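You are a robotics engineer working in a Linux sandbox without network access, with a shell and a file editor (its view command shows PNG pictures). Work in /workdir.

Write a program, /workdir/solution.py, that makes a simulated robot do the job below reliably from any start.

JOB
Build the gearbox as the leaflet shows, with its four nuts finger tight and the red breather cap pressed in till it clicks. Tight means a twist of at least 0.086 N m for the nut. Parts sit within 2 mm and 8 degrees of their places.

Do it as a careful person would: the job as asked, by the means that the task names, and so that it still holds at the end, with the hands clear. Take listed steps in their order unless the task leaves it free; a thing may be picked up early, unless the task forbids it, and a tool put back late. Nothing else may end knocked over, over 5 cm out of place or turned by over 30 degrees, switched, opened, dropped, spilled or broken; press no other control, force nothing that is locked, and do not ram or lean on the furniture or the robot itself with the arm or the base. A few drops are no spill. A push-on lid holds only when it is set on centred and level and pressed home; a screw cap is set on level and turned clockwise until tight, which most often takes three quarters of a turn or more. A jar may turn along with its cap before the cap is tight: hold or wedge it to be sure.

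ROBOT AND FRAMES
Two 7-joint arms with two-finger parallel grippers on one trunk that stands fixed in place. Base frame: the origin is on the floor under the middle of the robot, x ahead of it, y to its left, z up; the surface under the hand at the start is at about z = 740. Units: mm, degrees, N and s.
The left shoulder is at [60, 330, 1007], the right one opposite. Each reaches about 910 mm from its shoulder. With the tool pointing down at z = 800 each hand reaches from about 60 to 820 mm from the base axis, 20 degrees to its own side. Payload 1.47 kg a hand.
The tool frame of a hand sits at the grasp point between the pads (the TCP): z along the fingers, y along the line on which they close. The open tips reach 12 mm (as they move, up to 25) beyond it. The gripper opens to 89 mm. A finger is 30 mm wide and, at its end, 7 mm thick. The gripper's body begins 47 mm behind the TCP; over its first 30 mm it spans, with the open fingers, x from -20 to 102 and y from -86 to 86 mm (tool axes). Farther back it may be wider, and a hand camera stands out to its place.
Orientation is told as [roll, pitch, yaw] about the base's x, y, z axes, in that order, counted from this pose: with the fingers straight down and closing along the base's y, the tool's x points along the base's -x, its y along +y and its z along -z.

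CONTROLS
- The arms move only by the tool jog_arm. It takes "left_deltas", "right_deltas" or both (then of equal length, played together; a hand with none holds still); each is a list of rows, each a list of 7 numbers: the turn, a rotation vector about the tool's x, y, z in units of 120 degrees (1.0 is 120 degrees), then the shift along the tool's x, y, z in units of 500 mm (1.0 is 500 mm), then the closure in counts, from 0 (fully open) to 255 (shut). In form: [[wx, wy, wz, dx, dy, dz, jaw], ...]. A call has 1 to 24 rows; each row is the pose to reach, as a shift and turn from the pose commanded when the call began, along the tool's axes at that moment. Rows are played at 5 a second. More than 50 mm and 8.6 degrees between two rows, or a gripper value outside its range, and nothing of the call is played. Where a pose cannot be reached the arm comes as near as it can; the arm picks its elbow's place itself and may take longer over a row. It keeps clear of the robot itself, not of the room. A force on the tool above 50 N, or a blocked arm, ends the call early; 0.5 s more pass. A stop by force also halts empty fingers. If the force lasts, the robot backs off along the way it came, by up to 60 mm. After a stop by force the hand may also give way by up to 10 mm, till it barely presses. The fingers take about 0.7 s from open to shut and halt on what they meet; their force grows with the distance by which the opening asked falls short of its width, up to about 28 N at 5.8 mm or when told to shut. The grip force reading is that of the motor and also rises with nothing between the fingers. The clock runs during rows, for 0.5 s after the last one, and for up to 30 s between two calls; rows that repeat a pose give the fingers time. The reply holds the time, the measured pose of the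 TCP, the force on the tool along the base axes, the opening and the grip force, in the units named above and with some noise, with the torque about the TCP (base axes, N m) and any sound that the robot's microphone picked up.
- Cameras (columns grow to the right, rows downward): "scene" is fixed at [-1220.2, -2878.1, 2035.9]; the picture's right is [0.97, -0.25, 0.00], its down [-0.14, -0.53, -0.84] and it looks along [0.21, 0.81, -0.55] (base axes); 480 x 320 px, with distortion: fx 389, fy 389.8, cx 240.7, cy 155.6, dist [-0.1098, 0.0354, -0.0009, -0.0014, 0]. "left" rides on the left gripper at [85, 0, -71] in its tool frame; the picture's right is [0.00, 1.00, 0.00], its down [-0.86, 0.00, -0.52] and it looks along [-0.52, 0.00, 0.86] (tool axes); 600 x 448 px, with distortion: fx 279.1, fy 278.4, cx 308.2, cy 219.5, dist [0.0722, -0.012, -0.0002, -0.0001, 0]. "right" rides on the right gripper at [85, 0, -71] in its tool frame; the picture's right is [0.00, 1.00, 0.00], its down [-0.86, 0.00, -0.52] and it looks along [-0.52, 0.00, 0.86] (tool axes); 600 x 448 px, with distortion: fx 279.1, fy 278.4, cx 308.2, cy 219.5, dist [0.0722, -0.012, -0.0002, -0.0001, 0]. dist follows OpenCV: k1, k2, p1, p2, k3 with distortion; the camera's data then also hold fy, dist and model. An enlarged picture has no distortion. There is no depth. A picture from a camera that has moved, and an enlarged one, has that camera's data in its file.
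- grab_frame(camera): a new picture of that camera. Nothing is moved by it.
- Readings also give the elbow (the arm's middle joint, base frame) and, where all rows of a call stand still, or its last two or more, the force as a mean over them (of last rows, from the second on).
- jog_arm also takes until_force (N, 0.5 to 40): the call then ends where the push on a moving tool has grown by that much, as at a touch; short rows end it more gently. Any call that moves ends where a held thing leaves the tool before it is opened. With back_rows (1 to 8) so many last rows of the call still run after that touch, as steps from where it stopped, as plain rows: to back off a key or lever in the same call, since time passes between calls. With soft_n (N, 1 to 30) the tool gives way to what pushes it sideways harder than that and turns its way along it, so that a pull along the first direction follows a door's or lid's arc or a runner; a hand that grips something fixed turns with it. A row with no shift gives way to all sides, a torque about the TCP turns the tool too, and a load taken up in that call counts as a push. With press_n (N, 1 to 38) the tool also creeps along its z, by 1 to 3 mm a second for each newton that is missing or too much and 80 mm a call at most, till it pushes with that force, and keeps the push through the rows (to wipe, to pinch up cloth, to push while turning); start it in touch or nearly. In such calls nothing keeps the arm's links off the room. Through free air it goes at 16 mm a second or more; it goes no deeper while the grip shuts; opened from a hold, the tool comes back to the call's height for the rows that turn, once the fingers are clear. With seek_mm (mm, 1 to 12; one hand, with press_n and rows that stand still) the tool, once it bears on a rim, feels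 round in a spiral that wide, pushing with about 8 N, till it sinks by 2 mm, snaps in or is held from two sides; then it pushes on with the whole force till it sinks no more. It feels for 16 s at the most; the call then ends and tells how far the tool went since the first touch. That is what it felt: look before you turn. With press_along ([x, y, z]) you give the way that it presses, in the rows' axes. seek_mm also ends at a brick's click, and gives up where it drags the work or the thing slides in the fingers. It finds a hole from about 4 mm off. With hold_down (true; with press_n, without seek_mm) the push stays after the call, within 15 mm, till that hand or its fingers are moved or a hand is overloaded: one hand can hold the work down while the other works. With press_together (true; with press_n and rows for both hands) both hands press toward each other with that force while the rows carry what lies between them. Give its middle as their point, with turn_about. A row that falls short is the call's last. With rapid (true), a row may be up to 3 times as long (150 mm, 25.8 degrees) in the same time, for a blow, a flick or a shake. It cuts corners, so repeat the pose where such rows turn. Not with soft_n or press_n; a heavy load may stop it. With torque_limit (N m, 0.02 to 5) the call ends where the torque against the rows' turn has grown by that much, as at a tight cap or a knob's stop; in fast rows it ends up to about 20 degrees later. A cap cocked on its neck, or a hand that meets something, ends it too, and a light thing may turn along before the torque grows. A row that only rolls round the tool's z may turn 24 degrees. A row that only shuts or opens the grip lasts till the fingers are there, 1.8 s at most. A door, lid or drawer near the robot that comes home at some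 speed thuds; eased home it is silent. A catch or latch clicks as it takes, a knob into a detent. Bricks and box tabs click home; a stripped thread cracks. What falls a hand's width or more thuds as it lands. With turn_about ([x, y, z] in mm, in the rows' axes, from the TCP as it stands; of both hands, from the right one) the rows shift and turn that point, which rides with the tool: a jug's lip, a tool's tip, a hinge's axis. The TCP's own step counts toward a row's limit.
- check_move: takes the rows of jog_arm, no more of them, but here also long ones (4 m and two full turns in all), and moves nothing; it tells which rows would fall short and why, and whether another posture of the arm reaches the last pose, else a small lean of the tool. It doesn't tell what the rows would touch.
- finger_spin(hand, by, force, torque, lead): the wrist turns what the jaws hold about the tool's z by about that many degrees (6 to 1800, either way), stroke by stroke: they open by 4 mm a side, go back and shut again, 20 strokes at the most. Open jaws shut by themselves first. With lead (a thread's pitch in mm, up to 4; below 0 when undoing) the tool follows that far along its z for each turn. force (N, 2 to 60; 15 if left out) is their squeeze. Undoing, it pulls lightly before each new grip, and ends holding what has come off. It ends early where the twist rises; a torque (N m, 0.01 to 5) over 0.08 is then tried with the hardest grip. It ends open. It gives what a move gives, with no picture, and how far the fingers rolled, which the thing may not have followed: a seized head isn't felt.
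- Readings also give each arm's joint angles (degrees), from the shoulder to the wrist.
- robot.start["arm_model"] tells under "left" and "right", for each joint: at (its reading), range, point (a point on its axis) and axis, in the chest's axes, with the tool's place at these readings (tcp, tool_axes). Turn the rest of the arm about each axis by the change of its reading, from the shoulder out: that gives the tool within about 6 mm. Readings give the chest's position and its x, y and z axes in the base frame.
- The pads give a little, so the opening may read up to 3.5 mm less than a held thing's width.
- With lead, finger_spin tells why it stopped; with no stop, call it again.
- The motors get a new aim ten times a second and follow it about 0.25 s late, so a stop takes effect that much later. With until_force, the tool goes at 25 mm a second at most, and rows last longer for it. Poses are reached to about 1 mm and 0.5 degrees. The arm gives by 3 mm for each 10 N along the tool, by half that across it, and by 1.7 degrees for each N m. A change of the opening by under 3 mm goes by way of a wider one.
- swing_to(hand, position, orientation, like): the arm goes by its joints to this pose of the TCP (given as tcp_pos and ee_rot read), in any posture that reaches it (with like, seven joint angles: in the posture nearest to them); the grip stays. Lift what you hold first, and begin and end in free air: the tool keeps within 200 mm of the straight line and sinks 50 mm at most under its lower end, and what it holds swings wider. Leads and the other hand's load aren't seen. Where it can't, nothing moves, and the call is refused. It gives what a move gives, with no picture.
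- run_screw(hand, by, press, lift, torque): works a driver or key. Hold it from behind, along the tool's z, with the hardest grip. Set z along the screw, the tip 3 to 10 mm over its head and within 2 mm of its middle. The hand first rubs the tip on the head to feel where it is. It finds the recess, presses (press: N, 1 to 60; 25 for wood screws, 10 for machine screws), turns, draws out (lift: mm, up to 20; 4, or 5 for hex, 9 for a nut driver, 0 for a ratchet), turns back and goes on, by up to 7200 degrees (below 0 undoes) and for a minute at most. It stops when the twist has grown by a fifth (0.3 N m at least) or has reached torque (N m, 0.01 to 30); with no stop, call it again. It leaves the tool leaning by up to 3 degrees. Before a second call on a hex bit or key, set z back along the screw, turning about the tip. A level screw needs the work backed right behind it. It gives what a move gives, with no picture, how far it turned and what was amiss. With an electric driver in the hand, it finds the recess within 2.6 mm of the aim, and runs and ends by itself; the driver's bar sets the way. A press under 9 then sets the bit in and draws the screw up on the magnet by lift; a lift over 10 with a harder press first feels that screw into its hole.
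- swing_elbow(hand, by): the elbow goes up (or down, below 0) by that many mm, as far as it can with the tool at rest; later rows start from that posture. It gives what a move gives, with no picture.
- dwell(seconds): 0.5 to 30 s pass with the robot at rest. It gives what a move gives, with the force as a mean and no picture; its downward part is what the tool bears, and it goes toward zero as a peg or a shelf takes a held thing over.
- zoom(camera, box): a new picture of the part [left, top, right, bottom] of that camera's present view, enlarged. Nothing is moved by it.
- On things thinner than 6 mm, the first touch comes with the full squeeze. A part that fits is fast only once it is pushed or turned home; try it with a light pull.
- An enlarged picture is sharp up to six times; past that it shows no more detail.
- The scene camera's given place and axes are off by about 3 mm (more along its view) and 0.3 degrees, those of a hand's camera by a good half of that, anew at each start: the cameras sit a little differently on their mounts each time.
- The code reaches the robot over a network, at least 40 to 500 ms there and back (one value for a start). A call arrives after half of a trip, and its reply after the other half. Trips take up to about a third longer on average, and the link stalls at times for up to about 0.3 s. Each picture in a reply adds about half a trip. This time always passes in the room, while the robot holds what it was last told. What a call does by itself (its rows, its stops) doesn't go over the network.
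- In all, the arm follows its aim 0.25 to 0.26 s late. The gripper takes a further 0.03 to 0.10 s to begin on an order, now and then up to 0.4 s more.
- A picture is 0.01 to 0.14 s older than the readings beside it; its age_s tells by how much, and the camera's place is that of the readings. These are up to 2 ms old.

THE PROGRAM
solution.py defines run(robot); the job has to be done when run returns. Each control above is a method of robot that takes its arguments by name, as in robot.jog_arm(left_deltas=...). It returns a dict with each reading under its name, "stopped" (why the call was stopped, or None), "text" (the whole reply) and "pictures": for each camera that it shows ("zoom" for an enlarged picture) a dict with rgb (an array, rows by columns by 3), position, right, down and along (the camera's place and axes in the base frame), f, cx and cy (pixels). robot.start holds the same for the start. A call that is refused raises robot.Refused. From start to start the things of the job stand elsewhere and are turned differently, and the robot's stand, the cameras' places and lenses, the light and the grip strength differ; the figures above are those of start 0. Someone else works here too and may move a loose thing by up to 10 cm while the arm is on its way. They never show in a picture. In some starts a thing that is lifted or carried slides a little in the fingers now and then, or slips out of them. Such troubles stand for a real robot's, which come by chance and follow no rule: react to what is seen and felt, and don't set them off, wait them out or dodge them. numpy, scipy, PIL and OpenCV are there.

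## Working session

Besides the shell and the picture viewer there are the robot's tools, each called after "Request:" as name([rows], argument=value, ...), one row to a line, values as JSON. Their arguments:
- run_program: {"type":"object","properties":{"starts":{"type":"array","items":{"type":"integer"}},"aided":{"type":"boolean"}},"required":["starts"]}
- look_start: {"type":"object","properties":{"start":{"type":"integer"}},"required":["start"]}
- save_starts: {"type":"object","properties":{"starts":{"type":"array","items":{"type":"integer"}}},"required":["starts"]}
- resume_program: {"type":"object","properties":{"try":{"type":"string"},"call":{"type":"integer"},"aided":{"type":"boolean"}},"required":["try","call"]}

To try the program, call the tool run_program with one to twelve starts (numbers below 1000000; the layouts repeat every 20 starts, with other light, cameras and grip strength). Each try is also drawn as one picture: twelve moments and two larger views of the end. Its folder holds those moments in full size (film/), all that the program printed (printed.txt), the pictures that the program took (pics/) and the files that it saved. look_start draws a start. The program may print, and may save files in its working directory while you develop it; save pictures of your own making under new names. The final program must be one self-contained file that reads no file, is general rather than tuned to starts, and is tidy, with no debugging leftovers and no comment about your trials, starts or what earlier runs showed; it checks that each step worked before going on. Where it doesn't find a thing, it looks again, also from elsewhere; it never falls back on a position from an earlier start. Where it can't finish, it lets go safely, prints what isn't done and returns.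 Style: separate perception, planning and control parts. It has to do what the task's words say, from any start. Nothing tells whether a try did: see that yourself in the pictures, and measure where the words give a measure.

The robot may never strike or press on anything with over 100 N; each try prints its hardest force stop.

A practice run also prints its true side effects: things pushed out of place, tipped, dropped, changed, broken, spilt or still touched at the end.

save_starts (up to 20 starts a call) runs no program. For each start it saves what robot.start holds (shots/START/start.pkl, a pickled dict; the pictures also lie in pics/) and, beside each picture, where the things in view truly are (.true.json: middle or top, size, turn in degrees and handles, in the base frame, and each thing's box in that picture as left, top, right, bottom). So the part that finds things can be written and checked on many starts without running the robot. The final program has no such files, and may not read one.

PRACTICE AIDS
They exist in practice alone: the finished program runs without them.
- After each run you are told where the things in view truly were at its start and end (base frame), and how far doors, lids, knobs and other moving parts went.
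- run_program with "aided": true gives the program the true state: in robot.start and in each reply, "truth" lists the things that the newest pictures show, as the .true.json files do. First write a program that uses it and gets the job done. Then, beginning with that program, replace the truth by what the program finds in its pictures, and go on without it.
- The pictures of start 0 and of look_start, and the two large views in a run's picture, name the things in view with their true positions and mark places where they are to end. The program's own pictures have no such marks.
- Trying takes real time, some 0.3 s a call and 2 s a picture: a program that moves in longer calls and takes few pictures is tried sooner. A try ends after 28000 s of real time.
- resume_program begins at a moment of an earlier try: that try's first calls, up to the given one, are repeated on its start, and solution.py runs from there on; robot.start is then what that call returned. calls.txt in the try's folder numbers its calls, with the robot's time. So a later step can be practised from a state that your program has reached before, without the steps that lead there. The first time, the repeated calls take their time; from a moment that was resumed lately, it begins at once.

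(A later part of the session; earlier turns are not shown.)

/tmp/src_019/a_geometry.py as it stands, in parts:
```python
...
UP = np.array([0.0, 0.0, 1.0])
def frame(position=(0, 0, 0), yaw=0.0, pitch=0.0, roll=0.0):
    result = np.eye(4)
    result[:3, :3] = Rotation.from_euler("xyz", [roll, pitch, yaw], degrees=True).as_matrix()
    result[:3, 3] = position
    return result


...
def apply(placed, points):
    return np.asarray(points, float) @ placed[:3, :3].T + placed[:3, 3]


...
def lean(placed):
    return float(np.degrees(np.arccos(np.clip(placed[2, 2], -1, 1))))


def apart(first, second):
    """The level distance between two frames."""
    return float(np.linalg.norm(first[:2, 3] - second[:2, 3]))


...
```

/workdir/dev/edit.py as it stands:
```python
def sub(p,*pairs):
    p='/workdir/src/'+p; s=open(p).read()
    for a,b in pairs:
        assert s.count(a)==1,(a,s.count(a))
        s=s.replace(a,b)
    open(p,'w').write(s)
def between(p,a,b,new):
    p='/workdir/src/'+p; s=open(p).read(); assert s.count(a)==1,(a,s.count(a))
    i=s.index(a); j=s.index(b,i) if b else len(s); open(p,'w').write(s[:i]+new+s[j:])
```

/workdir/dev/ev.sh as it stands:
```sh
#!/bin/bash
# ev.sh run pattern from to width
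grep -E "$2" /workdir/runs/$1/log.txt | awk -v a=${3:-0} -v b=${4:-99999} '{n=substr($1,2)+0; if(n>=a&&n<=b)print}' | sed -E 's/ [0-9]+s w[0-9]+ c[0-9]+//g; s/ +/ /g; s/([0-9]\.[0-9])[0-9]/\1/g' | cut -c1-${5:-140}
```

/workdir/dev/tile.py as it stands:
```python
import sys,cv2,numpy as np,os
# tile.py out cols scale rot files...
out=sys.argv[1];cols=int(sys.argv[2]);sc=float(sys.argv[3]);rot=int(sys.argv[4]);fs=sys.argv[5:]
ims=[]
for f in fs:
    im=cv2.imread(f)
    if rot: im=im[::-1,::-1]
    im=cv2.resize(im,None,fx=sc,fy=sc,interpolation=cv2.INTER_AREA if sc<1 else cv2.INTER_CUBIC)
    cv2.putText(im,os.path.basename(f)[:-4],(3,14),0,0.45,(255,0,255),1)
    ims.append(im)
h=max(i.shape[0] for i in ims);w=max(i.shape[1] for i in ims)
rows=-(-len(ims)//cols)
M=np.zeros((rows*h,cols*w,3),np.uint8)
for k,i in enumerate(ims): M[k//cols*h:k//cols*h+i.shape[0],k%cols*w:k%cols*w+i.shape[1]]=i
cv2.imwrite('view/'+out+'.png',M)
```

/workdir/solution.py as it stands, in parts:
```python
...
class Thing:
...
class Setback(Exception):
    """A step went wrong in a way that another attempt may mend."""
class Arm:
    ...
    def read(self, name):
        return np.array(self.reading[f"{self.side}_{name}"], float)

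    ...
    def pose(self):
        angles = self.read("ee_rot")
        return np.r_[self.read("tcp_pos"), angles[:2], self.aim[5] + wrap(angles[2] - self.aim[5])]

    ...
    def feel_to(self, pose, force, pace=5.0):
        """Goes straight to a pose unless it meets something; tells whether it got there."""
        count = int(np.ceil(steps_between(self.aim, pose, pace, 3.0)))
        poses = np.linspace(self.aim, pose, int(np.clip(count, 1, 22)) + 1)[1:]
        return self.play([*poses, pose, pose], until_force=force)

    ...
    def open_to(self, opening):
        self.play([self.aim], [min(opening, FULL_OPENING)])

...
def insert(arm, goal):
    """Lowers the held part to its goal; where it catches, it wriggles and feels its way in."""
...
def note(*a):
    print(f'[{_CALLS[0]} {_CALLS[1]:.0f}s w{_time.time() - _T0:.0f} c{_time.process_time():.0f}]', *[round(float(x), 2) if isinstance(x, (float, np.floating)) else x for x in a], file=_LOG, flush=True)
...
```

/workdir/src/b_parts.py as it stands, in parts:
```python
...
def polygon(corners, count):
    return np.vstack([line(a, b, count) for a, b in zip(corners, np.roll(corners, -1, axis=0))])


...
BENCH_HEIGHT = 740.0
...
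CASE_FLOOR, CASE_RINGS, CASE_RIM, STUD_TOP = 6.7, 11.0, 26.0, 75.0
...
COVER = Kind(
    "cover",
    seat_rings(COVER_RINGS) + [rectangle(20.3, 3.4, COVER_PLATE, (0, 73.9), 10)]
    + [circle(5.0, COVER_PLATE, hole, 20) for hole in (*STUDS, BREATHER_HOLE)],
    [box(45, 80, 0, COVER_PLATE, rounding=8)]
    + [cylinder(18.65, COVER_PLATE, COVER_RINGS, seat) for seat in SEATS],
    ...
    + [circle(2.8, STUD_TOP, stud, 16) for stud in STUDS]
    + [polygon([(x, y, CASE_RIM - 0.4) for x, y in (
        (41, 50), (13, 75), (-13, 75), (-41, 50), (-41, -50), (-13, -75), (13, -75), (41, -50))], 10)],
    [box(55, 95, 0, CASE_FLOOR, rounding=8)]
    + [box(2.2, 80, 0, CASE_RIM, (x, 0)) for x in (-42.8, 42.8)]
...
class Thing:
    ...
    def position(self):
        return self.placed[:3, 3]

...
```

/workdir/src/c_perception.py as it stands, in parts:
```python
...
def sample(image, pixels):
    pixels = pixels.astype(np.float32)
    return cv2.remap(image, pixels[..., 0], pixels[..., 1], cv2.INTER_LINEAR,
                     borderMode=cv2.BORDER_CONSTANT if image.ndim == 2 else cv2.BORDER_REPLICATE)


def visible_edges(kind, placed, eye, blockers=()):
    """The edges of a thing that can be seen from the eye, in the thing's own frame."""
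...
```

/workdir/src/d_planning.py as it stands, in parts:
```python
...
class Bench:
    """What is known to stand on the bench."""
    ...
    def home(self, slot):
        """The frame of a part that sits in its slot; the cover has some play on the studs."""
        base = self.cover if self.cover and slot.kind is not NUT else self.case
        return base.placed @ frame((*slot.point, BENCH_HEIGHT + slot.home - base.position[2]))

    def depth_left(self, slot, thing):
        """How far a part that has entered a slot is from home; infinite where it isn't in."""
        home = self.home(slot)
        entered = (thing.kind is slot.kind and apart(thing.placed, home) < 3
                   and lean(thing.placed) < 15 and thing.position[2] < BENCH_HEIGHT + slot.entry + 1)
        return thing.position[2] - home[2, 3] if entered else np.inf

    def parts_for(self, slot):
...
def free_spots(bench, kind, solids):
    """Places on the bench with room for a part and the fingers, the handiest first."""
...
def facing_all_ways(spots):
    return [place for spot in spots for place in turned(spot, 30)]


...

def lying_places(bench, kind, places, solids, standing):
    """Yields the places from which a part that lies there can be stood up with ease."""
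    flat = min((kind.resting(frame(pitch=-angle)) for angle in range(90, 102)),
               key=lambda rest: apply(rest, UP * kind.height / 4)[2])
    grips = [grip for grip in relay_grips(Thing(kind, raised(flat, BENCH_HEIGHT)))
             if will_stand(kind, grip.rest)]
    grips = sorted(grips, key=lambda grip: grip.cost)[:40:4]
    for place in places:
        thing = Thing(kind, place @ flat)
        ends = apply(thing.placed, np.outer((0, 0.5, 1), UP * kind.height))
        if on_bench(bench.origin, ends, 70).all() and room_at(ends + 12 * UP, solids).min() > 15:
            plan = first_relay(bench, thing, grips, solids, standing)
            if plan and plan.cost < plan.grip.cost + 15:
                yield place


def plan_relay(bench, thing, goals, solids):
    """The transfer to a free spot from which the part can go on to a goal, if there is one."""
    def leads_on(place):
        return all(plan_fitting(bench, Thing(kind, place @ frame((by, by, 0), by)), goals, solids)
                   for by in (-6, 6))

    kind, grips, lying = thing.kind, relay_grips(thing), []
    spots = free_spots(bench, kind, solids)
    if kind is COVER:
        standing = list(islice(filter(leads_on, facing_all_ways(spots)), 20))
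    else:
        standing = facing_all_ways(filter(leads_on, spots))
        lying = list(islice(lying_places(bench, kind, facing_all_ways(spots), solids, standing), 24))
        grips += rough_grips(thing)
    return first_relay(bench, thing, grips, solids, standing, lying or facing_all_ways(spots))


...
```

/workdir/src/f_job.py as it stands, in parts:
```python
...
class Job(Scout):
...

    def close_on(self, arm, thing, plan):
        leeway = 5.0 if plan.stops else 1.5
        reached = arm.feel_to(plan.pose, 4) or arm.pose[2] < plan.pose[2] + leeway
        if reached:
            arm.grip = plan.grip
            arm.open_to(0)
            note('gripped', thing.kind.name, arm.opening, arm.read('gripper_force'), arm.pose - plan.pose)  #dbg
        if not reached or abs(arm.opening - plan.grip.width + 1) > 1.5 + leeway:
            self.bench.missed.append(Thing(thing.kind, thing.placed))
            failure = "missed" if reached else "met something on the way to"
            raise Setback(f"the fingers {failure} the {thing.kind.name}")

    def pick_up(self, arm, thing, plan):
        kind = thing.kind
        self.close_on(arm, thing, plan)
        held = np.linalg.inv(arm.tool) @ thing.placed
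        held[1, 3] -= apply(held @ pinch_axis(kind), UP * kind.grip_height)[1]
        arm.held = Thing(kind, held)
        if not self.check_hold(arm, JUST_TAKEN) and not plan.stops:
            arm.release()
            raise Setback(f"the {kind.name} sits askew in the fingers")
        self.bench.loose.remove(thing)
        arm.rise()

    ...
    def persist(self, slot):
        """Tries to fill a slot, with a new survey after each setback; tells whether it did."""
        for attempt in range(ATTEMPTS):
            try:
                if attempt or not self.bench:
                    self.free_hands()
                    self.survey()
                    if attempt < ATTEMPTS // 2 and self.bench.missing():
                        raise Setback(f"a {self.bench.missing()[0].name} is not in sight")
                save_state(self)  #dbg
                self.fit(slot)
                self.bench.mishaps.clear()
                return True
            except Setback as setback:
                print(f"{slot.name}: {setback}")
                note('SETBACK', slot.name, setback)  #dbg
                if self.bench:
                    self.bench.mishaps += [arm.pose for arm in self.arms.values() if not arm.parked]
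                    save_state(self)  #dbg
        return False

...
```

```bash
cd /workdir && time python3 dev/test_plan.py
```

```text
0 r81 r13 r20 l5 l5 l5 r13 <small l5deg,w43,18,rest0>l10 <large r10deg,w34,18,rest0>r11 l7 r37 r32 r32 l27 l41 r24 l39 l59 45 s
1 l81 r14 r21 l5 l4 l5 r13 r12 r11 l6 r37 <ball  r0deg,w42,20,rest0>r31 r33 r23 l43 r25 l39 l59 24 s
2 r81 r13 r20 l6 l5 l5 l12 r11 r11 l16 r38 r31 r32 r23 r56 r25 l39 r59 8 s
3 l78 r14 l19 l5 l4 l5 <large l0deg,w34,14,rest0>l11 r14 l13 l6 r37 r32 r31 l24 l45 r24 l38 l59 32 s
4 l78 r13 r19 l6 l4 l5 r12 l10 r11 l10 r36 r31 <ball  r-15deg,w42,37,rest0>r30 r22 r42 r25 l39 l59 29 s
5 l77 r12 r19 l5 l4 r5 r18 r11 r11 <cover l0deg,w49,12,rest0>FAIL cover [360. 220. 740.] r36 r30 r31 r22 l40 r24 r41 l58 18 s
6 l82 r14 r20 l6 l5 l6 r15 l12 r14 l9 r37 r32 r32 l27 <nut r0deg,w26,14,rest0>l43 r26 r44 r60 64 s
7 r79 r14 r19 l6 l4 l5 r13 l11 r15 l11 r38 <ball  r10deg,w42,23,rest0>r31 r31 r26 l43 <nut l20deg,w26,21,rest0>l24 l39 l59 58 s
8 r78 r12 r19 l7 l5 l5 r11 r12 r11 <cover l0deg,w49,12,rest0>FAIL cover [400. 200. 740.] r37 r32 r31 r23 l40 r25 l40 r58 15 s
9 r78 l12 l19 l6 l4 l5 r12 r11 r10 l6 l35 l30 l30 r22 r40 l23 l41 l58 8 s
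10 r78 r12 r18 l5 l4 l5 r11 r11 r12 l6 r36 r30 r30 l24 l39 r24 l40 r59 9 s
11 r78 r12 r19 l6 r4 r5 r12 r10 r10 l8 r36 r31 r30 r22 r40 r27 r44 l59 8 s
12 l79 r13 r21 l7 l5 l6 r12 r10 r11 l13 r37 r30 r31 r22 l42 r27 l40 r59 9 s
13 r78 r12 r19 r6 l4 r6 r11 r10 l11 r15 r35 l30 l30 r22 r40 r24 r50 l58 8 s
14 r78 r13 r20 r6 r5 l6 r12 r10 <large r0deg,w34,14,rest0>r11 l6 r35 r31 r30 r21 r41 r26 l41 l59 30 s
15 r79 r13 r20 l7 l6 l7 <large r20deg,w34,24,rest0>r12 r12 r12 l16 r36 r31 r32 r22 r44 r28 l40 r59 33 s
16 r77 r12 r19 l6 r4 l5 r12 r10 r10 l6 r35 r34 r30 r21 r40 r25 l41 l59 9 s
17 l78 l13 r22 l6 l5 l6 <large r0deg,w34,12,rest0>l12 l14 <large r15deg,w34,19,rest0>r13 l7 l38 <ball  r25deg,w42,33,rest0>l31 r33 r24 l45 r26 l39 l60 61 s
18 l77 l14 l19 l5 l4 l4 l13 r12 r12 l6 r37 r31 r31 l25 <nut r0deg,w26,11,rest0>l43 r24 l38 r59 103 s
19 r80 r12 r19 l6 r4 r6 r15 r10 r11 <cover l0deg,w49,12,rest0>FAIL cover [360. 120. 740.] r35 r31 l31 r21 r40 l25 l41 l58 18 s
real	5m8.790s
user	9m38.277s
sys	0m0.293s
```

```bash
cd /workdir && sed -i 's/v.blurred=BL()/v.blurred={}/; /^BL=/d' dev/test_study.py && time python3 dev/test_study.py runs/019_start43/study_{158,164,259,265}_ballbearing.pkl runs/019_start43/closer_170_ballbearing.pkl runs/019_start44/study_{178,186,260,266}_ballbearing.pkl runs/019_start41/study_{598,604}_ballbearing.pkl runs/019_start55/{study_377,study_391,closer_397,study_468,closer_474}_smallgear.pkl; grep -h TRUTH runs/019_start43/log.txt | grep -i bearing | head -8; grep -h TRUTH runs/019_start55/log.txt | grep -i small
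```

```text
/019_start43/study_158_ballbearing | [433. 399. 773.] 96 0.42 | [433. 399. 772.] 96 0.42 | [434. 405. 767.] 96 0.40
/019_start43/study_164_ballbearing | [446. 160. 745.] 0 0.73 | [446. 160. 745.] 0 0.73 | [446. 160. 745.] 0 0.55
/019_start43/study_259_ballbearing | [438. 424. 760.] 78 0.37 | [438. 424. 760.] 78 0.37
/019_start43/study_265_ballbearing | [504. 132. 803.] 76 0.54 | [504. 132. 803.] 76 0.40
019_start43/closer_170_ballbearing | [447. 160. 745.] 0 0.74 | [447. 160. 745.] 0 0.74 | [447. 160. 745.] 0 0.55
/019_start44/study_178_ballbearing | none | none
/019_start44/study_186_ballbearing | [475.  15. 754.] 16 0.80 | [475.  15. 754.] 16 0.80 | [475.  15. 754.] 14 0.61
/019_start44/study_260_ballbearing | none | none
/019_start44/study_266_ballbearing | [508.  97. 752.] 15 0.53 | [509.  98. 761.] 49 0.44 | [509.  97. 764.] 67 0.34
/019_start41/study_598_ballbearing | [551.  99. 811.] 24 0.34 | [549.  62. 825.] 54 0.33
/019_start41/study_604_ballbearing | [550.  56. 809.] 1 0.71 | [549.  55. 818.] 72 0.34
ns/019_start55/study_377_smallgear | [645. 261. 821.] 62 0.43 | [660. 261. 806.] 62 0.41
ns/019_start55/study_391_smallgear | [629. -87. 761.] 90 0.62 | [629. -87. 761.] 90 0.62 | [629. -87. 761.] 90 0.46
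s/019_start55/closer_397_smallgear | [629. -87. 761.] 90 0.75 | [629. -87. 761.] 90 0.74 | [629. -87. 761.] 90 0.57
ns/019_start55/study_468_smallgear | [628. -85. 763.] 78 0.71 | [628. -85. 763.] 78 0.71 | [628. -85. 763.] 78 0.53
s/019_start55/closer_474_smallgear | [628. -85. 763.] 78 0.77 | [628. -85. 763.] 77 0.75 | [628. -85. 763.] 78 0.58
[99 184s w291 c37] TRUTH ball bearing [446.0, 160.0, 744.0] tilt 0
[184 342s w513 c72] TRUTH ball bearing [550.0, 148.0, 751.0] tilt 0
[326 802s w1202 c139] TRUTH small gear [629.0, -86.0, 762.0] tilt 90
[410 1036s w1634 c234] TRUTH small gear [628.0, -85.0, 763.0] tilt 78
real	1m9.822s
user	2m12.901s
sys	0m1.337s
```

```bash
cd /workdir && dev/ev.sh 019_start43 "SETBACK|closer|plan|study|leads|TRUTH|DROP|track" 150 360 190; dev/ev.sh 019_start55 "SETBACK|closer|plan|gripped|TRUTH|DROP|held" 320 760 170
```

```text
[152] leads ['ball bearing'] [[501.0, 385.0, 755.0], [446.0, 160.0, 755.0], [778.0, 310.0, 755.0], [620.0, 356.0, 755.0], [784.0, 140.0, 755.0], [778.0, 233.0, 755.0], [503.0, 373.0, 755.0],
[158] study ball bearing [500.9 385.1 755. ] [432.6 398.6 772.6] 96.1 fit 0.4
[164] study ball bearing [445.9 159.9 755. ] [446.4 160.2 744.6 ] 0.3 fit 0.7
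[170] closer ball bearing [446.4 160.2 744.6 ] [446.5 160.0 744.5] 0.2 fit 0.7
[170] plan ball bearing left [446.6 160.1 767.9 0.2 -0.0 144.7] 42.0 77.9 direct
[172] plan ball bearing left [446.4 160.0 767.9 0.2 -0.0 144.6] 42.0 77.9 direct
[178] SETBACK lower input bearing the ball bearing slipped out of the fingers
[184] TRUTH ball bearing [550.0, 148.0, 751.0] tilt 0
[207] track gear case [-0.0 -0.1 0.0] 0.8
[237] leads ['ball bearing', 'nut'] [[425.0, -115.0, 755.0], [501.0, 390.0, 755.0], [779.0, 300.0, 755.0], [623.0, 355.0, 755.0], [784.0, 112.0, 755.0], [504.0, 367.0, 755.0], [498.0, 231.0,
[245] study ball bearing [ 425.1 -114.5 755. ] [489.8 -54.3 755.3] 70.7 fit 0.2
[245] study nut [ 425.1 -114.5 755. ] [ 425.8 -114.9 746.1] 1.7 fit 0.7
[251] closer nut [ 425.8 -114.9 746.1] [ 425.6 -115.1 746.2] 2.2 fit 0.8
[259] study ball bearing [501.3 389.8 755. ] [438.4 423.6 759.8] 77.6 fit 0.3
[265] study ball bearing [448.4 158.3 755. ] [504.4 131.7 803.3] 76.2 fit 0.5
[271] closer ball bearing [504.4 131.7 803.3] [516.6 138.7 811.7] 75.8 fit 0.6
[271] plan ball bearing right [504.1 133.4 832.6 16.6 -5.0 -5.6] 42.0 49.5 RELAY 76>10
[276] SETBACK lower input bearing the fingers missed the ball bearing
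[306] track gear case [ 0.2 -0.3 0.0] 0.8
[335] leads ['ball bearing'] [[502.0, 383.0, 755.0], [925.0, -412.0, 755.0], [779.0, 306.0, 755.0], [637.0, 360.0, 755.0], [784.0, 143.0, 755.0], [497.0, 232.0, 755.0], [781.0, 169.0, 755.0]
[343] study ball bearing [501.8 383.4 755. ] [435.6 423.8 760.9] 96.1 fit 0.3
[351] study ball bearing [448.4 158.3 755. ] [503.8 133.4 805.0] 86.2 fit 0.5
[357] closer ball bearing [503.8 133.4 805.0] [516.2 138.9 812.1] 76.1 fit 0.6
[357] plan ball bearing right [497.0 135.1 827.5 21. -23.8 -13.5] 42.0 52.5 RELAY 76>10
[320] DROP at row 6 of 11 [611.5 -78.3 891.2 -0.0 0. -99.1]
[320] SETBACK small gear let fall
[326] TRUTH small gear [629.0, -86.0, 762.0] tilt 90
[383] closer small gear [644.8 260.6 820.6] [651.2 260.5 817.8] 99.7 fit 0.4
[397] closer small gear [628.9 -86.6 761.4] [629.2 -86.6 761.3] 90.0 fit 0.7
[400] plan small gear right [ 630.2 -107.1 793.0 0. 0. -80. ] 35.0 381.7 RELAY 90>90
[403] gripped small gear 7.4 27.9 [ 1.0 -0.7 1.8 0.4 -0.1 0.1 ]
[403] SETBACK small gear the fingers missed the small gear
[410] TRUTH small gear [628.0, -85.0, 763.0] tilt 78
[410] TRUTH large gear [600.0, -44.0, 767.0] tilt 0
[474] closer small gear [627.7 -85.0 762.7] [627.8 -85.4 763.2] 77.8 fit 0.7
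[477] plan small gear right [ 632.2 -96.7 791.5 0. 0. -240. ] 45.0 379.8 RELAY 78>78
[481] gripped small gear 14.7 28.2 [ 2.2 1.7 5.5 -0.4 -0.2 0.2 ]
[481] SETBACK small gear the fingers missed the small gear
[560] closer small gear [628.6 -81.9 761.2] [628.7 -82.2 761.5] 90.0 fit 0.7
[563] plan small gear right [635.2 -92.4 792.9 0. 0. -50. ] 42.0 413.9 RELAY 90>90
[565] SETBACK small gear the fingers met something on the way to the small gear
[629] closer small gear [658.7 302.4 805.5] [658.3 301.9 805.4] 114.9 fit 0.1
[643] closer small gear [628.2 -81.8 762.4] [628.7 -81.9 761.9] 91.4 fit 0.7
[646] plan small gear right [633.5 -88.5 790.4 -0. -0. -40. ] 44.0 400.3 RELAY 91>91
[648] SETBACK small gear the fingers met something on the way to the small gear
[727] closer small gear [628.7 -81.4 762.1] [629.0 -81.7 761.8] 91.6 fit 0.7
[730] plan small gear right [ 631. -85.3 791.9 0. 0. -210. ] 43.0 412.7 RELAY 92>92
[733] gripped small gear 23.3 27.6 [ 1.8 0.4 2.9 -0.1 0.2 -0.2 ]
[733] SETBACK small gear the fingers missed the small gear
```

```bash
cd /workdir && ls runs/019_start43 | grep -E "^s(26[0-9]|27[01])"; ls runs/019_start55 | grep -E "^s(39[0-9]|47[0-9])"; python3 dev/tile.py out 3 0.7 0 runs/019_start43/s265_study*.jpg runs/019_start55/s397_closer*.jpg runs/019_start55/s474_closer*.jpg
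```

```text
s265_study0_ballbearing.jpg
s265_study1_ballbearing.jpg
s265_study2_ballbearing.jpg
s271_closer0_ballbearing.jpg
s271_closer1_ballbearing.jpg
s271_closer2_ballbearing.jpg
s391_study0_smallgear.jpg
s391_study1_smallgear.jpg
s391_study2_smallgear.jpg
s397_closer0_smallgear.jpg
s397_closer1_smallgear.jpg
s397_closer2_smallgear.jpg
s399_track_gearcase.jpg
s474_closer0_smallgear.jpg
s474_closer1_smallgear.jpg
s474_closer2_smallgear.jpg
s476_track_gearcase.jpg
s477_heading_shortshaft.jpg
```

View /workdir/view/out.png

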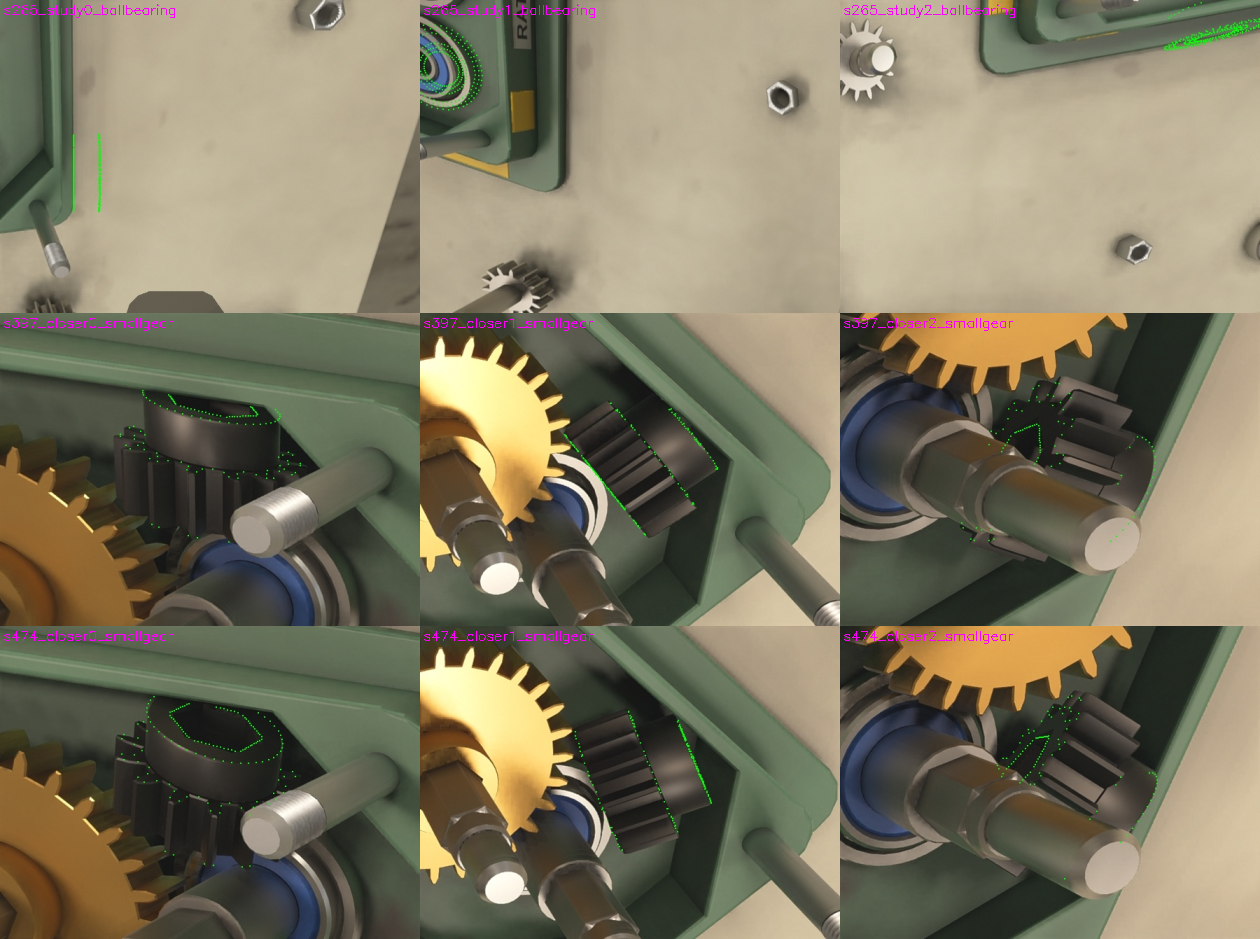

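```bash
cd /workdir && python3 - <<'EOF'
import sys; sys.path.insert(0,'dev')
from edit import *
between('f_job.py',"    def close_on(self","    def pick_up",'''    def close_on(self, arm, thing, plan):
        """Grips a part; a grip that only takes it to another spot may be less exact."""
        width = plan.grip.width
        least, most = (0.65 * width, width + 5.5) if plan.stops else (width - 4, width + 2)
        arm.feel_to(plan.pose, 4)
        reached = not arm.reading["stopped"] or arm.pose[2] - plan.pose[2] < (5 if plan.stops else 1.5)
        if reached:
            arm.grip = plan.grip
            arm.open_to(0)
            note('gripped', thing.kind.name, arm.opening, arm.read('gripper_force'), arm.pose - plan.pose)  #dbg
        if not (reached and least < arm.opening < most):
            self.bench.missed.append(Thing(thing.kind, thing.placed))
            failure = "missed" if reached else "met something on the way to"
            raise Setback(f"the fingers {failure} the {thing.kind.name}")

''')
sub('f_job.py',('''        width = plan.grip.width
''','''        width, leeway = plan.grip.width, 5.0 if plan.stops else 1.5
'''),('''        arm.feel_to(plan.pose, 4)
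        reached = not arm.reading["stopped"] or arm.pose[2] - plan.pose[2] < (5 if plan.stops else 1.5)
''','''        reached = arm.feel_to(plan.pose, 4) or arm.pose[2] < plan.pose[2] + leeway
'''))
EOF
cat > dev/lint.py <<'EOF'
import ast,re,collections
s=open('/workdir/solution.py').read();t=ast.parse(s)
for i,l in enumerate(s.splitlines(),1):
    if len(l)>100 or l!=l.rstrip(): print(i,len(l),l)
uses=collections.Counter()
for n in ast.walk(t):
    if isinstance(n,ast.Name) and isinstance(n.ctx,ast.Load): uses[n.id]+=1
    if isinstance(n,ast.Attribute) and isinstance(n.ctx,ast.Load): uses[n.attr]+=1
for n in ast.walk(t):
    names=[]
    if isinstance(n,(ast.FunctionDef,ast.ClassDef)): names=[n.name]
    if isinstance(n,(ast.Import,ast.ImportFrom)): names=[a.asname or a.name for a in n.names]
    if isinstance(n,ast.Attribute) and isinstance(n.ctx,ast.Store): names=[n.attr]
    if isinstance(n,ast.Name) and isinstance(n.ctx,ast.Store): names=[n.id]
    for x in names:
        if not uses[x] and x not in('_','run','__init__'): print('unused',x,n.lineno)
import builtins
top={x for n in t.body for m in ast.walk(n) if not isinstance(n,(ast.FunctionDef,ast.ClassDef)) for x in ([m.id] if isinstance(m,ast.Name) else [a.asname or a.name for a in m.names] if isinstance(m,(ast.Import,ast.ImportFrom)) else [])}|{n.name for n in t.body if isinstance(n,(ast.FunctionDef,ast.ClassDef))}
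fs=[n for n in t.body if isinstance(n,ast.FunctionDef)]+[m for n in t.body if isinstance(n,ast.ClassDef) for m in n.body if isinstance(m,ast.FunctionDef)]
for f in fs:
    st={m.id for m in ast.walk(f) if isinstance(m,ast.Name) and isinstance(m.ctx,ast.Store)}|{m.arg for m in ast.walk(f) if isinstance(m,ast.arg)}|{m.name for m in ast.walk(f) if isinstance(m,(ast.FunctionDef,ast.ExceptHandler)) and m is not f and m.name}
    ld={m.id for m in ast.walk(f) if isinstance(m,ast.Name) and isinstance(m.ctx,ast.Load)}
    for x in st-ld-{'_','self'}: print('unused local',f.name,x)
    for x in ld-st-top-set(dir(builtins)): print('UNDEFINED',f.name,x)
    for x in st&top: print('shadows',f.name,x)
    if f.end_lineno-f.lineno>40: print('long',f.name,f.end_lineno-f.lineno)
print(len(s.splitlines()),'lines')
EOF
python3 dev/build.py final && python3 dev/lint.py; sed -n 1,382p src/c_perception.py
```

```text
2418 lines
340 103         (41, 50), (13, 75), (-13, 75), (-41, 50), (-41, -50), (-13, -75), (13, -75), (41, -50))], 10)],
580 101                               views[0].eye if len(views) == 1 else apply(guess, UP * 1000), blockers)
630 101         return np.linalg.norm(sample(image, probes + shift) - sample(image, probes - shift), axis=-1)
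1226 101                    and lean(thing.placed) < 15 and thing.position[2] < BENCH_HEIGHT + slot.entry + 1)
1669 101         lying = list(islice(lying_places(bench, kind, facing_all_ways(spots), solids, standing), 24))
shadows cylinder radius
shadows circle radius
shadows hexagon radius
shadows ribs radius
shadows seat_rings seat
shadows seat_rings radius
shadows shaft radius
shadows leaflet_steps seat
shadows leaflet_steps stud
shadows visible_edges radius
shadows doubled y
shadows doubled x
shadows agreement y
shadows agreement x
shadows rough_outlines radius
shadows likely_covers y
shadows on_bench y
shadows on_bench x
shadows meshing_goals seat
shadows meshing_goals shaft
shadows tilted_grips x
shadows rough_grips y
shadows rough_grips x
shadows run_down seat
shadows distance y
shadows distance x
shadows __init__ bench_colour
shadows hiding_places y
shadows look_over_bench y
shadows look_over_bench x
shadows calibrate seat
2418 lines

# ======================================================================================
# Perception
# ======================================================================================

class View:
    """A picture together with the place of the camera that took it."""

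    def __init__(self, picture, mount_error=np.zeros(6), bias=np.zeros(3), bench_colour=None):
        self.rgb = np.ascontiguousarray(picture["rgb"])
        axes = np.array([picture["right"], picture["down"], picture["along"]]).T
        self.told = frame(picture["position"])
        self.told[:3, :3] = Rotation.from_matrix(axes).as_matrix()
        self.focal = np.array([picture["f"], picture.get("fy", picture["f"])])
        self.centre = np.array([picture["cx"], picture["cy"]])
        self.distortion = np.asarray(picture.get("dist", (0.0, 0.0)))[:2]
        self.clear = np.ones(self.rgb.shape[:2], np.uint8)
        self.blurred, self.bench_colour = {}, bench_colour
        self.correct(mount_error, bias)

    def correct(self, mount_error, bias):
        unbiased = frame(-bias) @ self.told
        self.tool = unbiased @ np.linalg.inv(CAMERA_MOUNT)
        self.camera = unbiased @ nudge(mount_error)
        self.eye = self.camera[:3, 3]

    def stretch(self, flat):
        squared = np.minimum(np.sum(flat * flat, axis=-1, keepdims=True), 3.0)
        return 1 + squared * (self.distortion[0] + squared * self.distortion[1])

    def project(self, points):
        local = (points - self.eye) @ self.camera[:3, :3]
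        flat = local[..., :2] / np.maximum(local[..., 2:], 5.0)
        return flat * self.stretch(flat) * self.focal + self.centre

    def on_level(self, pixels, height):
        """Where the rays through these pixels meet the level plane at this height."""
        seen = flat = (np.asarray(pixels, float) - self.centre) / self.focal
        for _ in range(6):
            flat = seen / self.stretch(flat)
        rays = np.concatenate([flat, np.ones_like(flat[..., :1])], -1) @ self.camera[:3, :3].T
        return self.eye + rays * (height - self.eye[2]) / np.minimum(rays[..., 2:], -0.05)

    def pixels_per_mm(self, point):
        return self.focal[0] / max((point - self.eye) @ self.camera[:3, 2], 50.0)

    def smoothed(self, sigma):
        """The picture on a scale on which edges count about alike in light and shade."""
        if sigma not in self.blurred:
            levels = np.log(self.rgb + np.float32(30))
            self.blurred = {sigma: cv2.GaussianBlur(levels, (0, 0), sigma)}
        return self.blurred[sigma]

    def covered_by(self, solids, margin):
        mask = np.zeros(self.rgb.shape[:2], np.uint8)
        for solid in solids:
            corners = np.clip(self.project(solid.hull(margin)), -20000, 20000).astype(np.int32)
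            cv2.fillConvexPoly(mask, cv2.convexHull(corners), 1)
        return mask

    def fingers(self, opening):
        return [solid.moved(self.tool) for solid in finger_solids(opening)]

    def mask_hand(self, opening):
        self.clear = 1 - self.covered_by(self.fingers(opening), 4)
        self.clear[max(int(self.centre[1] + 0.73 * self.focal[1]), 0):] = 0
        return self


FIT = itemgetter(1)     # of a frame and its fit


def sample(image, pixels):
    pixels = pixels.astype(np.float32)
    return cv2.remap(image, pixels[..., 0], pixels[..., 1], cv2.INTER_LINEAR,
                     borderMode=cv2.BORDER_CONSTANT if image.ndim == 2 else cv2.BORDER_REPLICATE)


def visible_edges(kind, placed, eye, blockers=()):
    """The edges of a thing that can be seen from the eye, in the thing's own frame."""
    inverse = np.linalg.inv(placed)
    eye = apply(inverse, eye)
    sideways = unit(np.cross(UP, eye))
    outline = [line(side * radius * sideways + UP * bottom, side * radius * sideways + UP * top,
                    int((top - bottom) / 1.5))
               for radius, bottom, top in kind.flanks for side in (-1, 1)]
    edges = np.vstack(kind.edges + outline)
    sight = edges[:, None, :3] + unit(eye - edges[:, None, :3]) * np.geomspace(1, 110, 36)[:, None]
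    hidden = np.zeros(len(edges), bool)
    middle = sight.mean(axis=0)
    spread = np.linalg.norm(edges[:, :3] - edges[:, :3].mean(axis=0), axis=1).max()
    for solid in kind.solids + [blocker.moved(inverse) for blocker in blockers]:
        if solid.distance(middle).min() < spread:
            hidden |= solid.distance(sight).min(axis=1) < -0.3
    return edges[~hidden]


def doubled(along):
    """What edge_directions shows on an edge that runs along these vectors."""
    x, y = along[..., 0], along[..., 1]
    return np.stack([y * y - x * x, -2 * x * y], axis=-1)


def gradients(image):
    return [cv2.Sobel(image, cv2.CV_32F, *order, scale=1 / 8) for order in ((1, 0), (0, 1))]


def contrast(image):
    return np.hypot(*gradients(image)).max(axis=-1)


def edge_directions(image, faint):
    """An image's gradients as doubled angles, of length one unless they are faint."""
    dx, dy = gradients(image)
    xx, yy, xy = (dx * dx).sum(-1), (dy * dy).sum(-1), (dx * dy).sum(-1)
    return np.dstack([xx - yy, 2 * xy]) / (xx + yy + faint ** 2)[..., None]


def direction_field(views, plane, half, step):
    """Edge directions in a square of a plane, averaged over the views."""
    ticks = np.arange(-half, half + 1) * step
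    points = apply(plane, np.stack([*np.meshgrid(ticks, ticks), np.zeros((len(ticks),) * 2)], -1))
    total, weight = 0.0, 0.0
    for view in views:
        pixels = view.project(points)
        blur = float(np.clip(0.5 * step * view.pixels_per_mm(plane[:3, 3]), 0.6,
                             step * view.focal[0] / 250))
        flat = sample(view.smoothed(max(blur, 0.6)), pixels)
        seen = cv2.erode(sample(view.clear, pixels), np.ones((3, 3), np.uint8))
        total = total + edge_directions(flat, 0.04) * seen[..., None]
        weight = weight + seen
    return (total / np.maximum(weight, min(len(views), 2))[..., None]).astype(np.float32)


def search(views, kind, guess, span, turns, step, blockers=()):
    """Slides and turns a thing's edges over its level; gives the best frame and its score."""
    plane = guess @ frame((0, 0, kind.level))
    eye = apply(np.linalg.inv(plane), views[0].eye)
    outlines = []
    for turn in turns:
        edges = visible_edges(kind, guess @ frame(yaw=turn),
                              views[0].eye if len(views) == 1 else apply(guess, UP * 1000), blockers)
        if len(edges) < 12:
            return guess, 0.0
        edges = moved_edges(edges, frame((0, 0, -kind.level), turn))
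        ends = np.stack([edges[:, :3], edges[:, :3] + 0.01 * edges[:, 3:]])
        if len(views) == 1:
            ends = eye + (ends - eye) * eye[2] / (eye[2] - ends[..., 2:])
        outlines.append((ends[0, :, :2] / step, unit(ends[1, :, :2] - ends[0, :, :2])))
    size = int(max(np.abs(points).max() for points, _ in outlines)) + 2
    reach = int(span / step)
    field = cv2.GaussianBlur(direction_field(views, plane, size + reach, step), (0, 0), 0.6)
    best = (guess, -1.0)
    for turn, (points, along) in zip(turns, outlines):
        template = np.zeros((2 * size + 1, 2 * size + 1, 2), np.float32)
        column, row = np.round(points + size).astype(int).T
        np.add.at(template, (row, column), doubled(along))
        _, score, _, at = cv2.minMaxLoc(cv2.matchTemplate(field, template, cv2.TM_CCORR))
        if score / len(points) > best[1]:
            shift = (np.array(at) - reach) * step
            best = (guess @ frame((*shift, 0), turn), score / len(points))
    return best


@dataclass
class EdgeMatch:
    """Model points of a thing, each paired with the nearest strong edge in one view."""
    view: View
    points: np.ndarray
    pixels: np.ndarray
    normals: np.ndarray
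    weights: np.ndarray

    def misses(self, placed):
        offsets = self.view.project(apply(placed, self.points)) - self.pixels
        return np.sum(offsets * self.normals, axis=1)


def match_edges(view, edges, placed, reach):
    image = view.smoothed(0.9)
    points = apply(placed, edges[:, :3])
    pixels = view.project(points)
    inside = sample(view.clear, pixels[None])[0] > 0
    along = unit(view.project(points + 0.01 * edges[:, 3:] @ placed[:3, :3].T) - pixels)
    normals = along[:, ::-1] * [1, -1]
    scale = view.pixels_per_mm(points.mean(axis=0))
    offsets = np.linspace(-1, 1, 41) * max(reach * scale, 2.0)
    probes = pixels[:, None] + normals[:, None] * offsets[:, None]

    def slope(direction):
        shift = 0.7 * direction[:, None]
        return np.linalg.norm(sample(image, probes + shift) - sample(image, probes - shift), axis=-1)

    across = slope(normals)
    peaks = np.zeros_like(across)
    peaks[:, 1:-1] = (across[:, 1:-1] >= across[:, :-2]) & (across[:, 1:-1] > across[:, 2:])
    peaks *= across * (across > 1.5 * slope(along))
    best = np.argmax(peaks * np.exp(-np.linspace(-1, 1, 41) ** 2), axis=1)
    rows = np.arange(len(best))
    weights = np.clip(peaks[rows, best] / 0.04 - 0.4, 0, 1) * inside
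    return EdgeMatch(view, edges[:, :3], probes[rows, best], normals / scale, weights)


ON_ITS_FOOT = np.array([5.0, 5.0, 0.01, 0.01, 0.01, 20.0])


def refine(views, kind, guess, freedom=ON_ITS_FOOT, blockers=(), expected=None, pivot=None):
    """Fits a thing's edges to the views; gives its frame and the share of edges that fit.

    The freedom tells how far the thing may well have shifted and turned from the expected
    frame, along and about the axes of the pivot.
    """
    expected = guess if expected is None else expected
    pivot = expected if pivot is None else pivot
    lever = np.linalg.inv(pivot) @ expected
    change, placed = change_between(pivot, guess @ np.linalg.inv(lever)), guess
    seen = {view: visible_edges(kind, guess, view.eye, blockers) for view in views}
    seen = {view: edges for view, edges in seen.items() if len(edges) >= 12}
    if not seen:
        return guess, 0.0
    for reach in (0.9, 0.6, 0.4, 0.3):
        matches = [match_edges(view, edges, placed, reach) for view, edges in seen.items()]
        weights = np.concatenate([match.weights for match in matches])

        def misses(trial):
            return np.concatenate([match.misses(pivot @ nudge(trial) @ lever) for match in matches])

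        def residuals(step):
            return np.r_[soften(misses(change + step) * weights, reach / 4),
                         0.3 * (change + step) / freedom]

        change = change + least_squares(residuals, np.zeros(6), method="lm", max_nfev=70).x
        placed = pivot @ nudge(change) @ lever
    return placed, float(np.mean(weights * (np.abs(misses(change)) < 0.2 + 0.05 * len(views))))


def soften(misses, scale):
    """Residuals whose squares grow only slowly for outliers."""
    return np.sign(misses) * scale * np.sqrt(np.log1p((misses / scale) ** 2))


def turns_of(kind, step):
    if not kind.look_period:
        return np.zeros(1)
    count = int(np.ceil(np.radians(kind.look_period) * kind.radius / (1.6 * step)))
    return np.arange(count) * kind.look_period / count


def locate(view, kind, guess, span, blockers=()):
    """The exact frame of a thing that stands near the guess, and how well it fits."""
    step = max(0.3, kind.radius / 60)
    turns = turns_of(kind, step) - kind.look_period / 6
    rough, _ = search([view], kind, guess, span, turns, step, blockers)
    starts = [search([view], kind, rough, 4, some, step, blockers)[0]
              for some in np.array_split(turns, min(len(turns), 3))]
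    return max((refine([view], kind, start, blockers=blockers) for start in starts), key=FIT)


def agreement(view, field, edges, frames):
    """For each of many frames, how well the edges agree with those of an enlarged picture.

    The field holds the picture's edge directions, and a bonus for the part's own colour.
    """
    local = (np.linalg.inv(view.camera) @ frames).astype(np.float32)
    edges = np.swapaxes(edges, -1, -2).astype(np.float32)
    x, y, z = np.moveaxis(local[:, :3, :3] @ edges[..., :3, :] + local[:, :3, 3:], 1, 0)
    dx, dy, dz = np.moveaxis(local[:, :3, :3] @ edges[..., 3:, :], 1, 0)
    x, y = x / z, y / z
    dx, dy = dx - x * dz, dy - y * dz
    seen = sample(field, np.stack([x, y], -1) * np.float32(view.focal) + np.float32(view.centre))
    return np.mean((seen[..., 0] * (dy * dy - dx * dx) - 2 * seen[..., 1] * dx * dy)
                   / (dx * dx + dy * dy + 1e-6) + seen[..., 2], axis=1)


def field_of(view, point, blur, spread, bonus=None):
    """A view's edge directions and a bonus, with picture and field blurred by so many mm."""
    scale = view.pixels_per_mm(point)
    sigma = round(max(blur * scale, 0.7), 1)
    inner = cv2.erode(view.clear, np.ones((3, 3), np.uint8), borderValue=0)
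    field = np.dstack([edge_directions(view.smoothed(sigma), 0.03 / sigma),
                       0 * inner if bonus is None else bonus])
    return cv2.GaussianBlur(np.float32(field * inner[..., None]), (0, 0), spread * scale)


def climb(score, frames, spread, rounds, random):
    """Improves each frame by random trial steps of shrinking size; gives the best first."""
    for size in np.geomspace(1, 0.3, rounds):
        steps = random.normal(size=(len(frames), 16, 6)) * spread * size
        steps *= random.random(steps.shape) < 0.6
        steps[:, 0] = 0
        trials = frames[:, None] @ nudge(steps)
        scores = score(trials.reshape(-1, 4, 4)).reshape(len(frames), -1)
        frames = trials[np.arange(len(frames)), scores.argmax(axis=1)]
    return frames[np.argsort(-scores.max(axis=1))]


def distinct(frames, count, gap):
    """The first frames whose places or axes differ from those of all before them."""
    keys, kept = np.hstack([frames[:, :3, 3], 4 * gap * frames[:, :3, 2]]), []
    for k, key in enumerate(keys):
        if len(kept) < count and (np.linalg.norm(keys[kept] - key, axis=1) > gap).all():
            kept.append(k)
    return frames[kept]


@lru_cache
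def rough_outlines(kind, count):
    """A round part's outline about its middle, as seen from 0, 10, ... 180 degrees off its axis."""
    drums = [(solid.rounding - 1.5 * (kind in TEETH and solid.rounding > 15),
              *(solid.placed[2, 3] + np.array([-1, 1]) * solid.half[2])) for solid in kind.solids]
    rims = [(radius, end) for radius, *ends in drums for end in ends]
    rims += product(kind.bores, (0, kind.height))
    plain = Kind(kind.name, [circle(radius, end, count=int(4 * radius)) for radius, end in rims],
                 [cylinder(*drum) for drum in drums], kind.level, flanks=drums)
    middle, outlines = frame(-UP * kind.height / 2), []
    for angle in np.clip(np.arange(0, 181, 10), 1, 179):
        edges = visible_edges(plain, middle, apply(frame(pitch=angle), 260 * UP))
        outlines.append(moved_edges(edges, middle)[np.arange(count) * len(edges) // count])
    return np.array(outlines, np.float32)


def outline_score(fields, kind, count):
    """A function that tells how well a round part's outline fits with its middle at some frames."""

    def score(frames):
        total, facing, axes = 0.0, frames.copy(), frames[:, :3, 2]
        for view, field in fields.items():
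            sight = unit(view.eye - frames[:, :3, 3])
            facing[:, :3, 1] = unit(np.cross(axes, sight))
            facing[:, :3, 0] = np.cross(facing[:, :3, 1], axes)
            angles = np.degrees(np.arccos(np.clip(np.sum(sight * axes, axis=1), -1, 1)))
            outlines = rough_outlines(kind, count)[np.round(angles / 10).astype(int)]
            total = total + agreement(view, field, outlines, facing)
        return total

    return score


def guesses(masks, kind, centre, span, blockers, random):
    """Many frames in which a round part's middle might have come to rest near a place."""
    thinnest = min(kind.grip_width, kind.height) / 2
    points = np.c_[centre[:2] + random.uniform(-span, span, (300000, 2)),
                   BENCH_HEIGHT + thinnest + 120 * random.random(300000) ** 2]
    against = 0
    for view, mask in masks.items():
        if not kind.colour:
            mask = contrast(view.smoothed(1.2)) > 0.025
        near = cv2.GaussianBlur(np.float32(mask), (0, 0),
                                0.2 * kind.grip_width * view.pixels_per_mm(centre))
        against = against + (sample(near, view.project(points).reshape(-1, 100, 2)).ravel() < 0.1)
    points = points[random.random(len(points)) < 0.2 ** (against ** 2)]
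    room = room_at(points, blockers)
    points = points[(room > 0.6 * thinnest) & (room < kind.extent + GEAR_HEIGHT)]
    count = min(30000, 30 * len(points))
    leans = np.r_[random.normal(0, 8, count), random.normal(95, 5, count),
                  np.degrees(np.arccos(random.uniform(-1, 1, 2 * count)))]
    turns = spokes(random.uniform(0, 360, len(leans))) * leans[:, None]
    frames = nudge(np.hstack([random.choice(points, len(leans)), turns]))
    return frames[frames[:, 2, 3] - np.abs(frames[:, 2, 2]) * kind.height / 2 > BENCH_HEIGHT - 2]


def likely_middles(views, kind, centre, span, blockers, tint, random):
    """The frames about a round part's middle in which its rough outline and colour fit best."""
    masks = {view: colour_masks(view)[kind.colour or "steel"] for view in views}
    frames = guesses(masks, kind, centre, span, blockers, random)
    if not len(frames):
        return frames
    blur = np.sqrt(kind.extent) / 3.2
    coarse, fine = (
        outline_score({view: field_of(view, centre, size, size / 2, tint * mask)
                       for view, mask in masks.items()}, kind, count)
        for size, count in ((blur, 32), (blur / 2, 80)))
    spread = blur * step_sizes(kind) * [1, 1, 1, 1, 1, 0]
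    scores = np.concatenate([coarse(chunk) for chunk in np.array_split(frames, 30)])
    frames = distinct(frames[np.argsort(-scores)[:3000]], 250, 3 * blur)
    frames = distinct(climb(coarse, frames, 1.5 * spread, 8, random), 50, 2 * blur)
    frames = climb(fine, np.vstack([frames, frames @ frame(roll=180)]), spread, 12, random)
    if kind.reversible:
        frames[frames[:, 2, 2] < 0] @= frame(roll=180)
    core = np.outer(np.linspace(-0.4, 0.4, 9), UP * kind.height)
    free = [room_at(apply(middle, core), blockers).min() > -1 for middle in frames]
    return distinct(frames[free], 8, 2 * blur)
```

```bash
cd /workdir && python3 - <<'EOF'
import sys; sys.path.insert(0,'dev')
from edit import *
sub('b_parts.py',("""    + [polygon([(x, y, CASE_RIM - 0.4) for x, y in (
        (41, 50), (13, 75), (-13, 75), (-41, 50), (-41, -50), (-13, -75), (13, -75), (41, -50))], 10)],
""","""    + [polygon([(end * x, end * y, CASE_RIM - 0.4) for end in (1, -1)
                for x, y in ((41, 50), (13, 75), (-13, 75), (-41, 50))], 10)],
"""))
sub('c_perception.py',("""    outlines = []
    for turn in turns:
        edges = visible_edges(kind, guess @ frame(yaw=turn),
                              views[0].eye if len(views) == 1 else apply(guess, UP * 1000), blockers)
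""","""    viewpoint = views[0].eye if len(views) == 1 else apply(guess, UP * 1000)
    outlines = []
    for turn in turns:
        edges = visible_edges(kind, guess @ frame(yaw=turn), viewpoint, blockers)
"""),("""        shift = 0.7 * direction[:, None]
        return np.linalg.norm(sample(image, probes + shift) - sample(image, probes - shift), axis=-1)
""","""        step = 0.7 * direction[:, None]
        return np.linalg.norm(sample(image, probes + step) - sample(image, probes - step), axis=-1)
"""))
sub('d_planning.py',("""        entered = (thing.kind is slot.kind and apart(thing.placed, home) < 3
                   and lean(thing.placed) < 15 and thing.position[2] < BENCH_HEIGHT + slot.entry + 1)
        return thing.position[2] - home[2, 3] if entered else np.inf
""","""        entered = (thing.kind is slot.kind and apart(thing.placed, home) < 3
                   and lean(thing.placed) < 15 and foot < BENCH_HEIGHT + slot.entry + 1)
        return foot - home[2, 3] if entered else np.inf
"""),("""        home = self.home(slot)
        entered""","""        home, foot = self.home(slot), thing.position[2]
        entered"""),
("""    spots = free_spots(bench, kind, solids)
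    if kind is COVER:
        standing = list(islice(filter(leads_on, facing_all_ways(spots)), 20))
""","""    spots = free_spots(bench, kind, solids)
    places = facing_all_ways(spots)
    if kind is COVER:
        standing = list(islice(filter(leads_on, places), 20))
"""),("""lying_places(bench, kind, facing_all_ways(spots), solids, standing)""","""lying_places(bench, kind, places, solids, standing)"""),
("""lying or facing_all_ways(spots))""","""lying or places)"""))
sub('f_job.py',("""            except Setback as setback:
                print(f"{slot.name}: {setback}")
""","""            except (Setback, ValueError, cv2.error) as setback:
                print(f"{slot.name}: {setback}")
                if not isinstance(setback, Setback): import traceback; note(traceback.format_exc())  #dbg
"""))
EOF
python3 dev/build.py final && python3 dev/lint.py | grep -v shadows; python3 dev/build.py; cp -r src /tmp/src_020
du -sh runs; df -h /workdir | tail -1
```

```text
2419 lines
2419 lines
2521 lines
8.6G	runs
/dev/vda        252G   11G   72G  13% /
```

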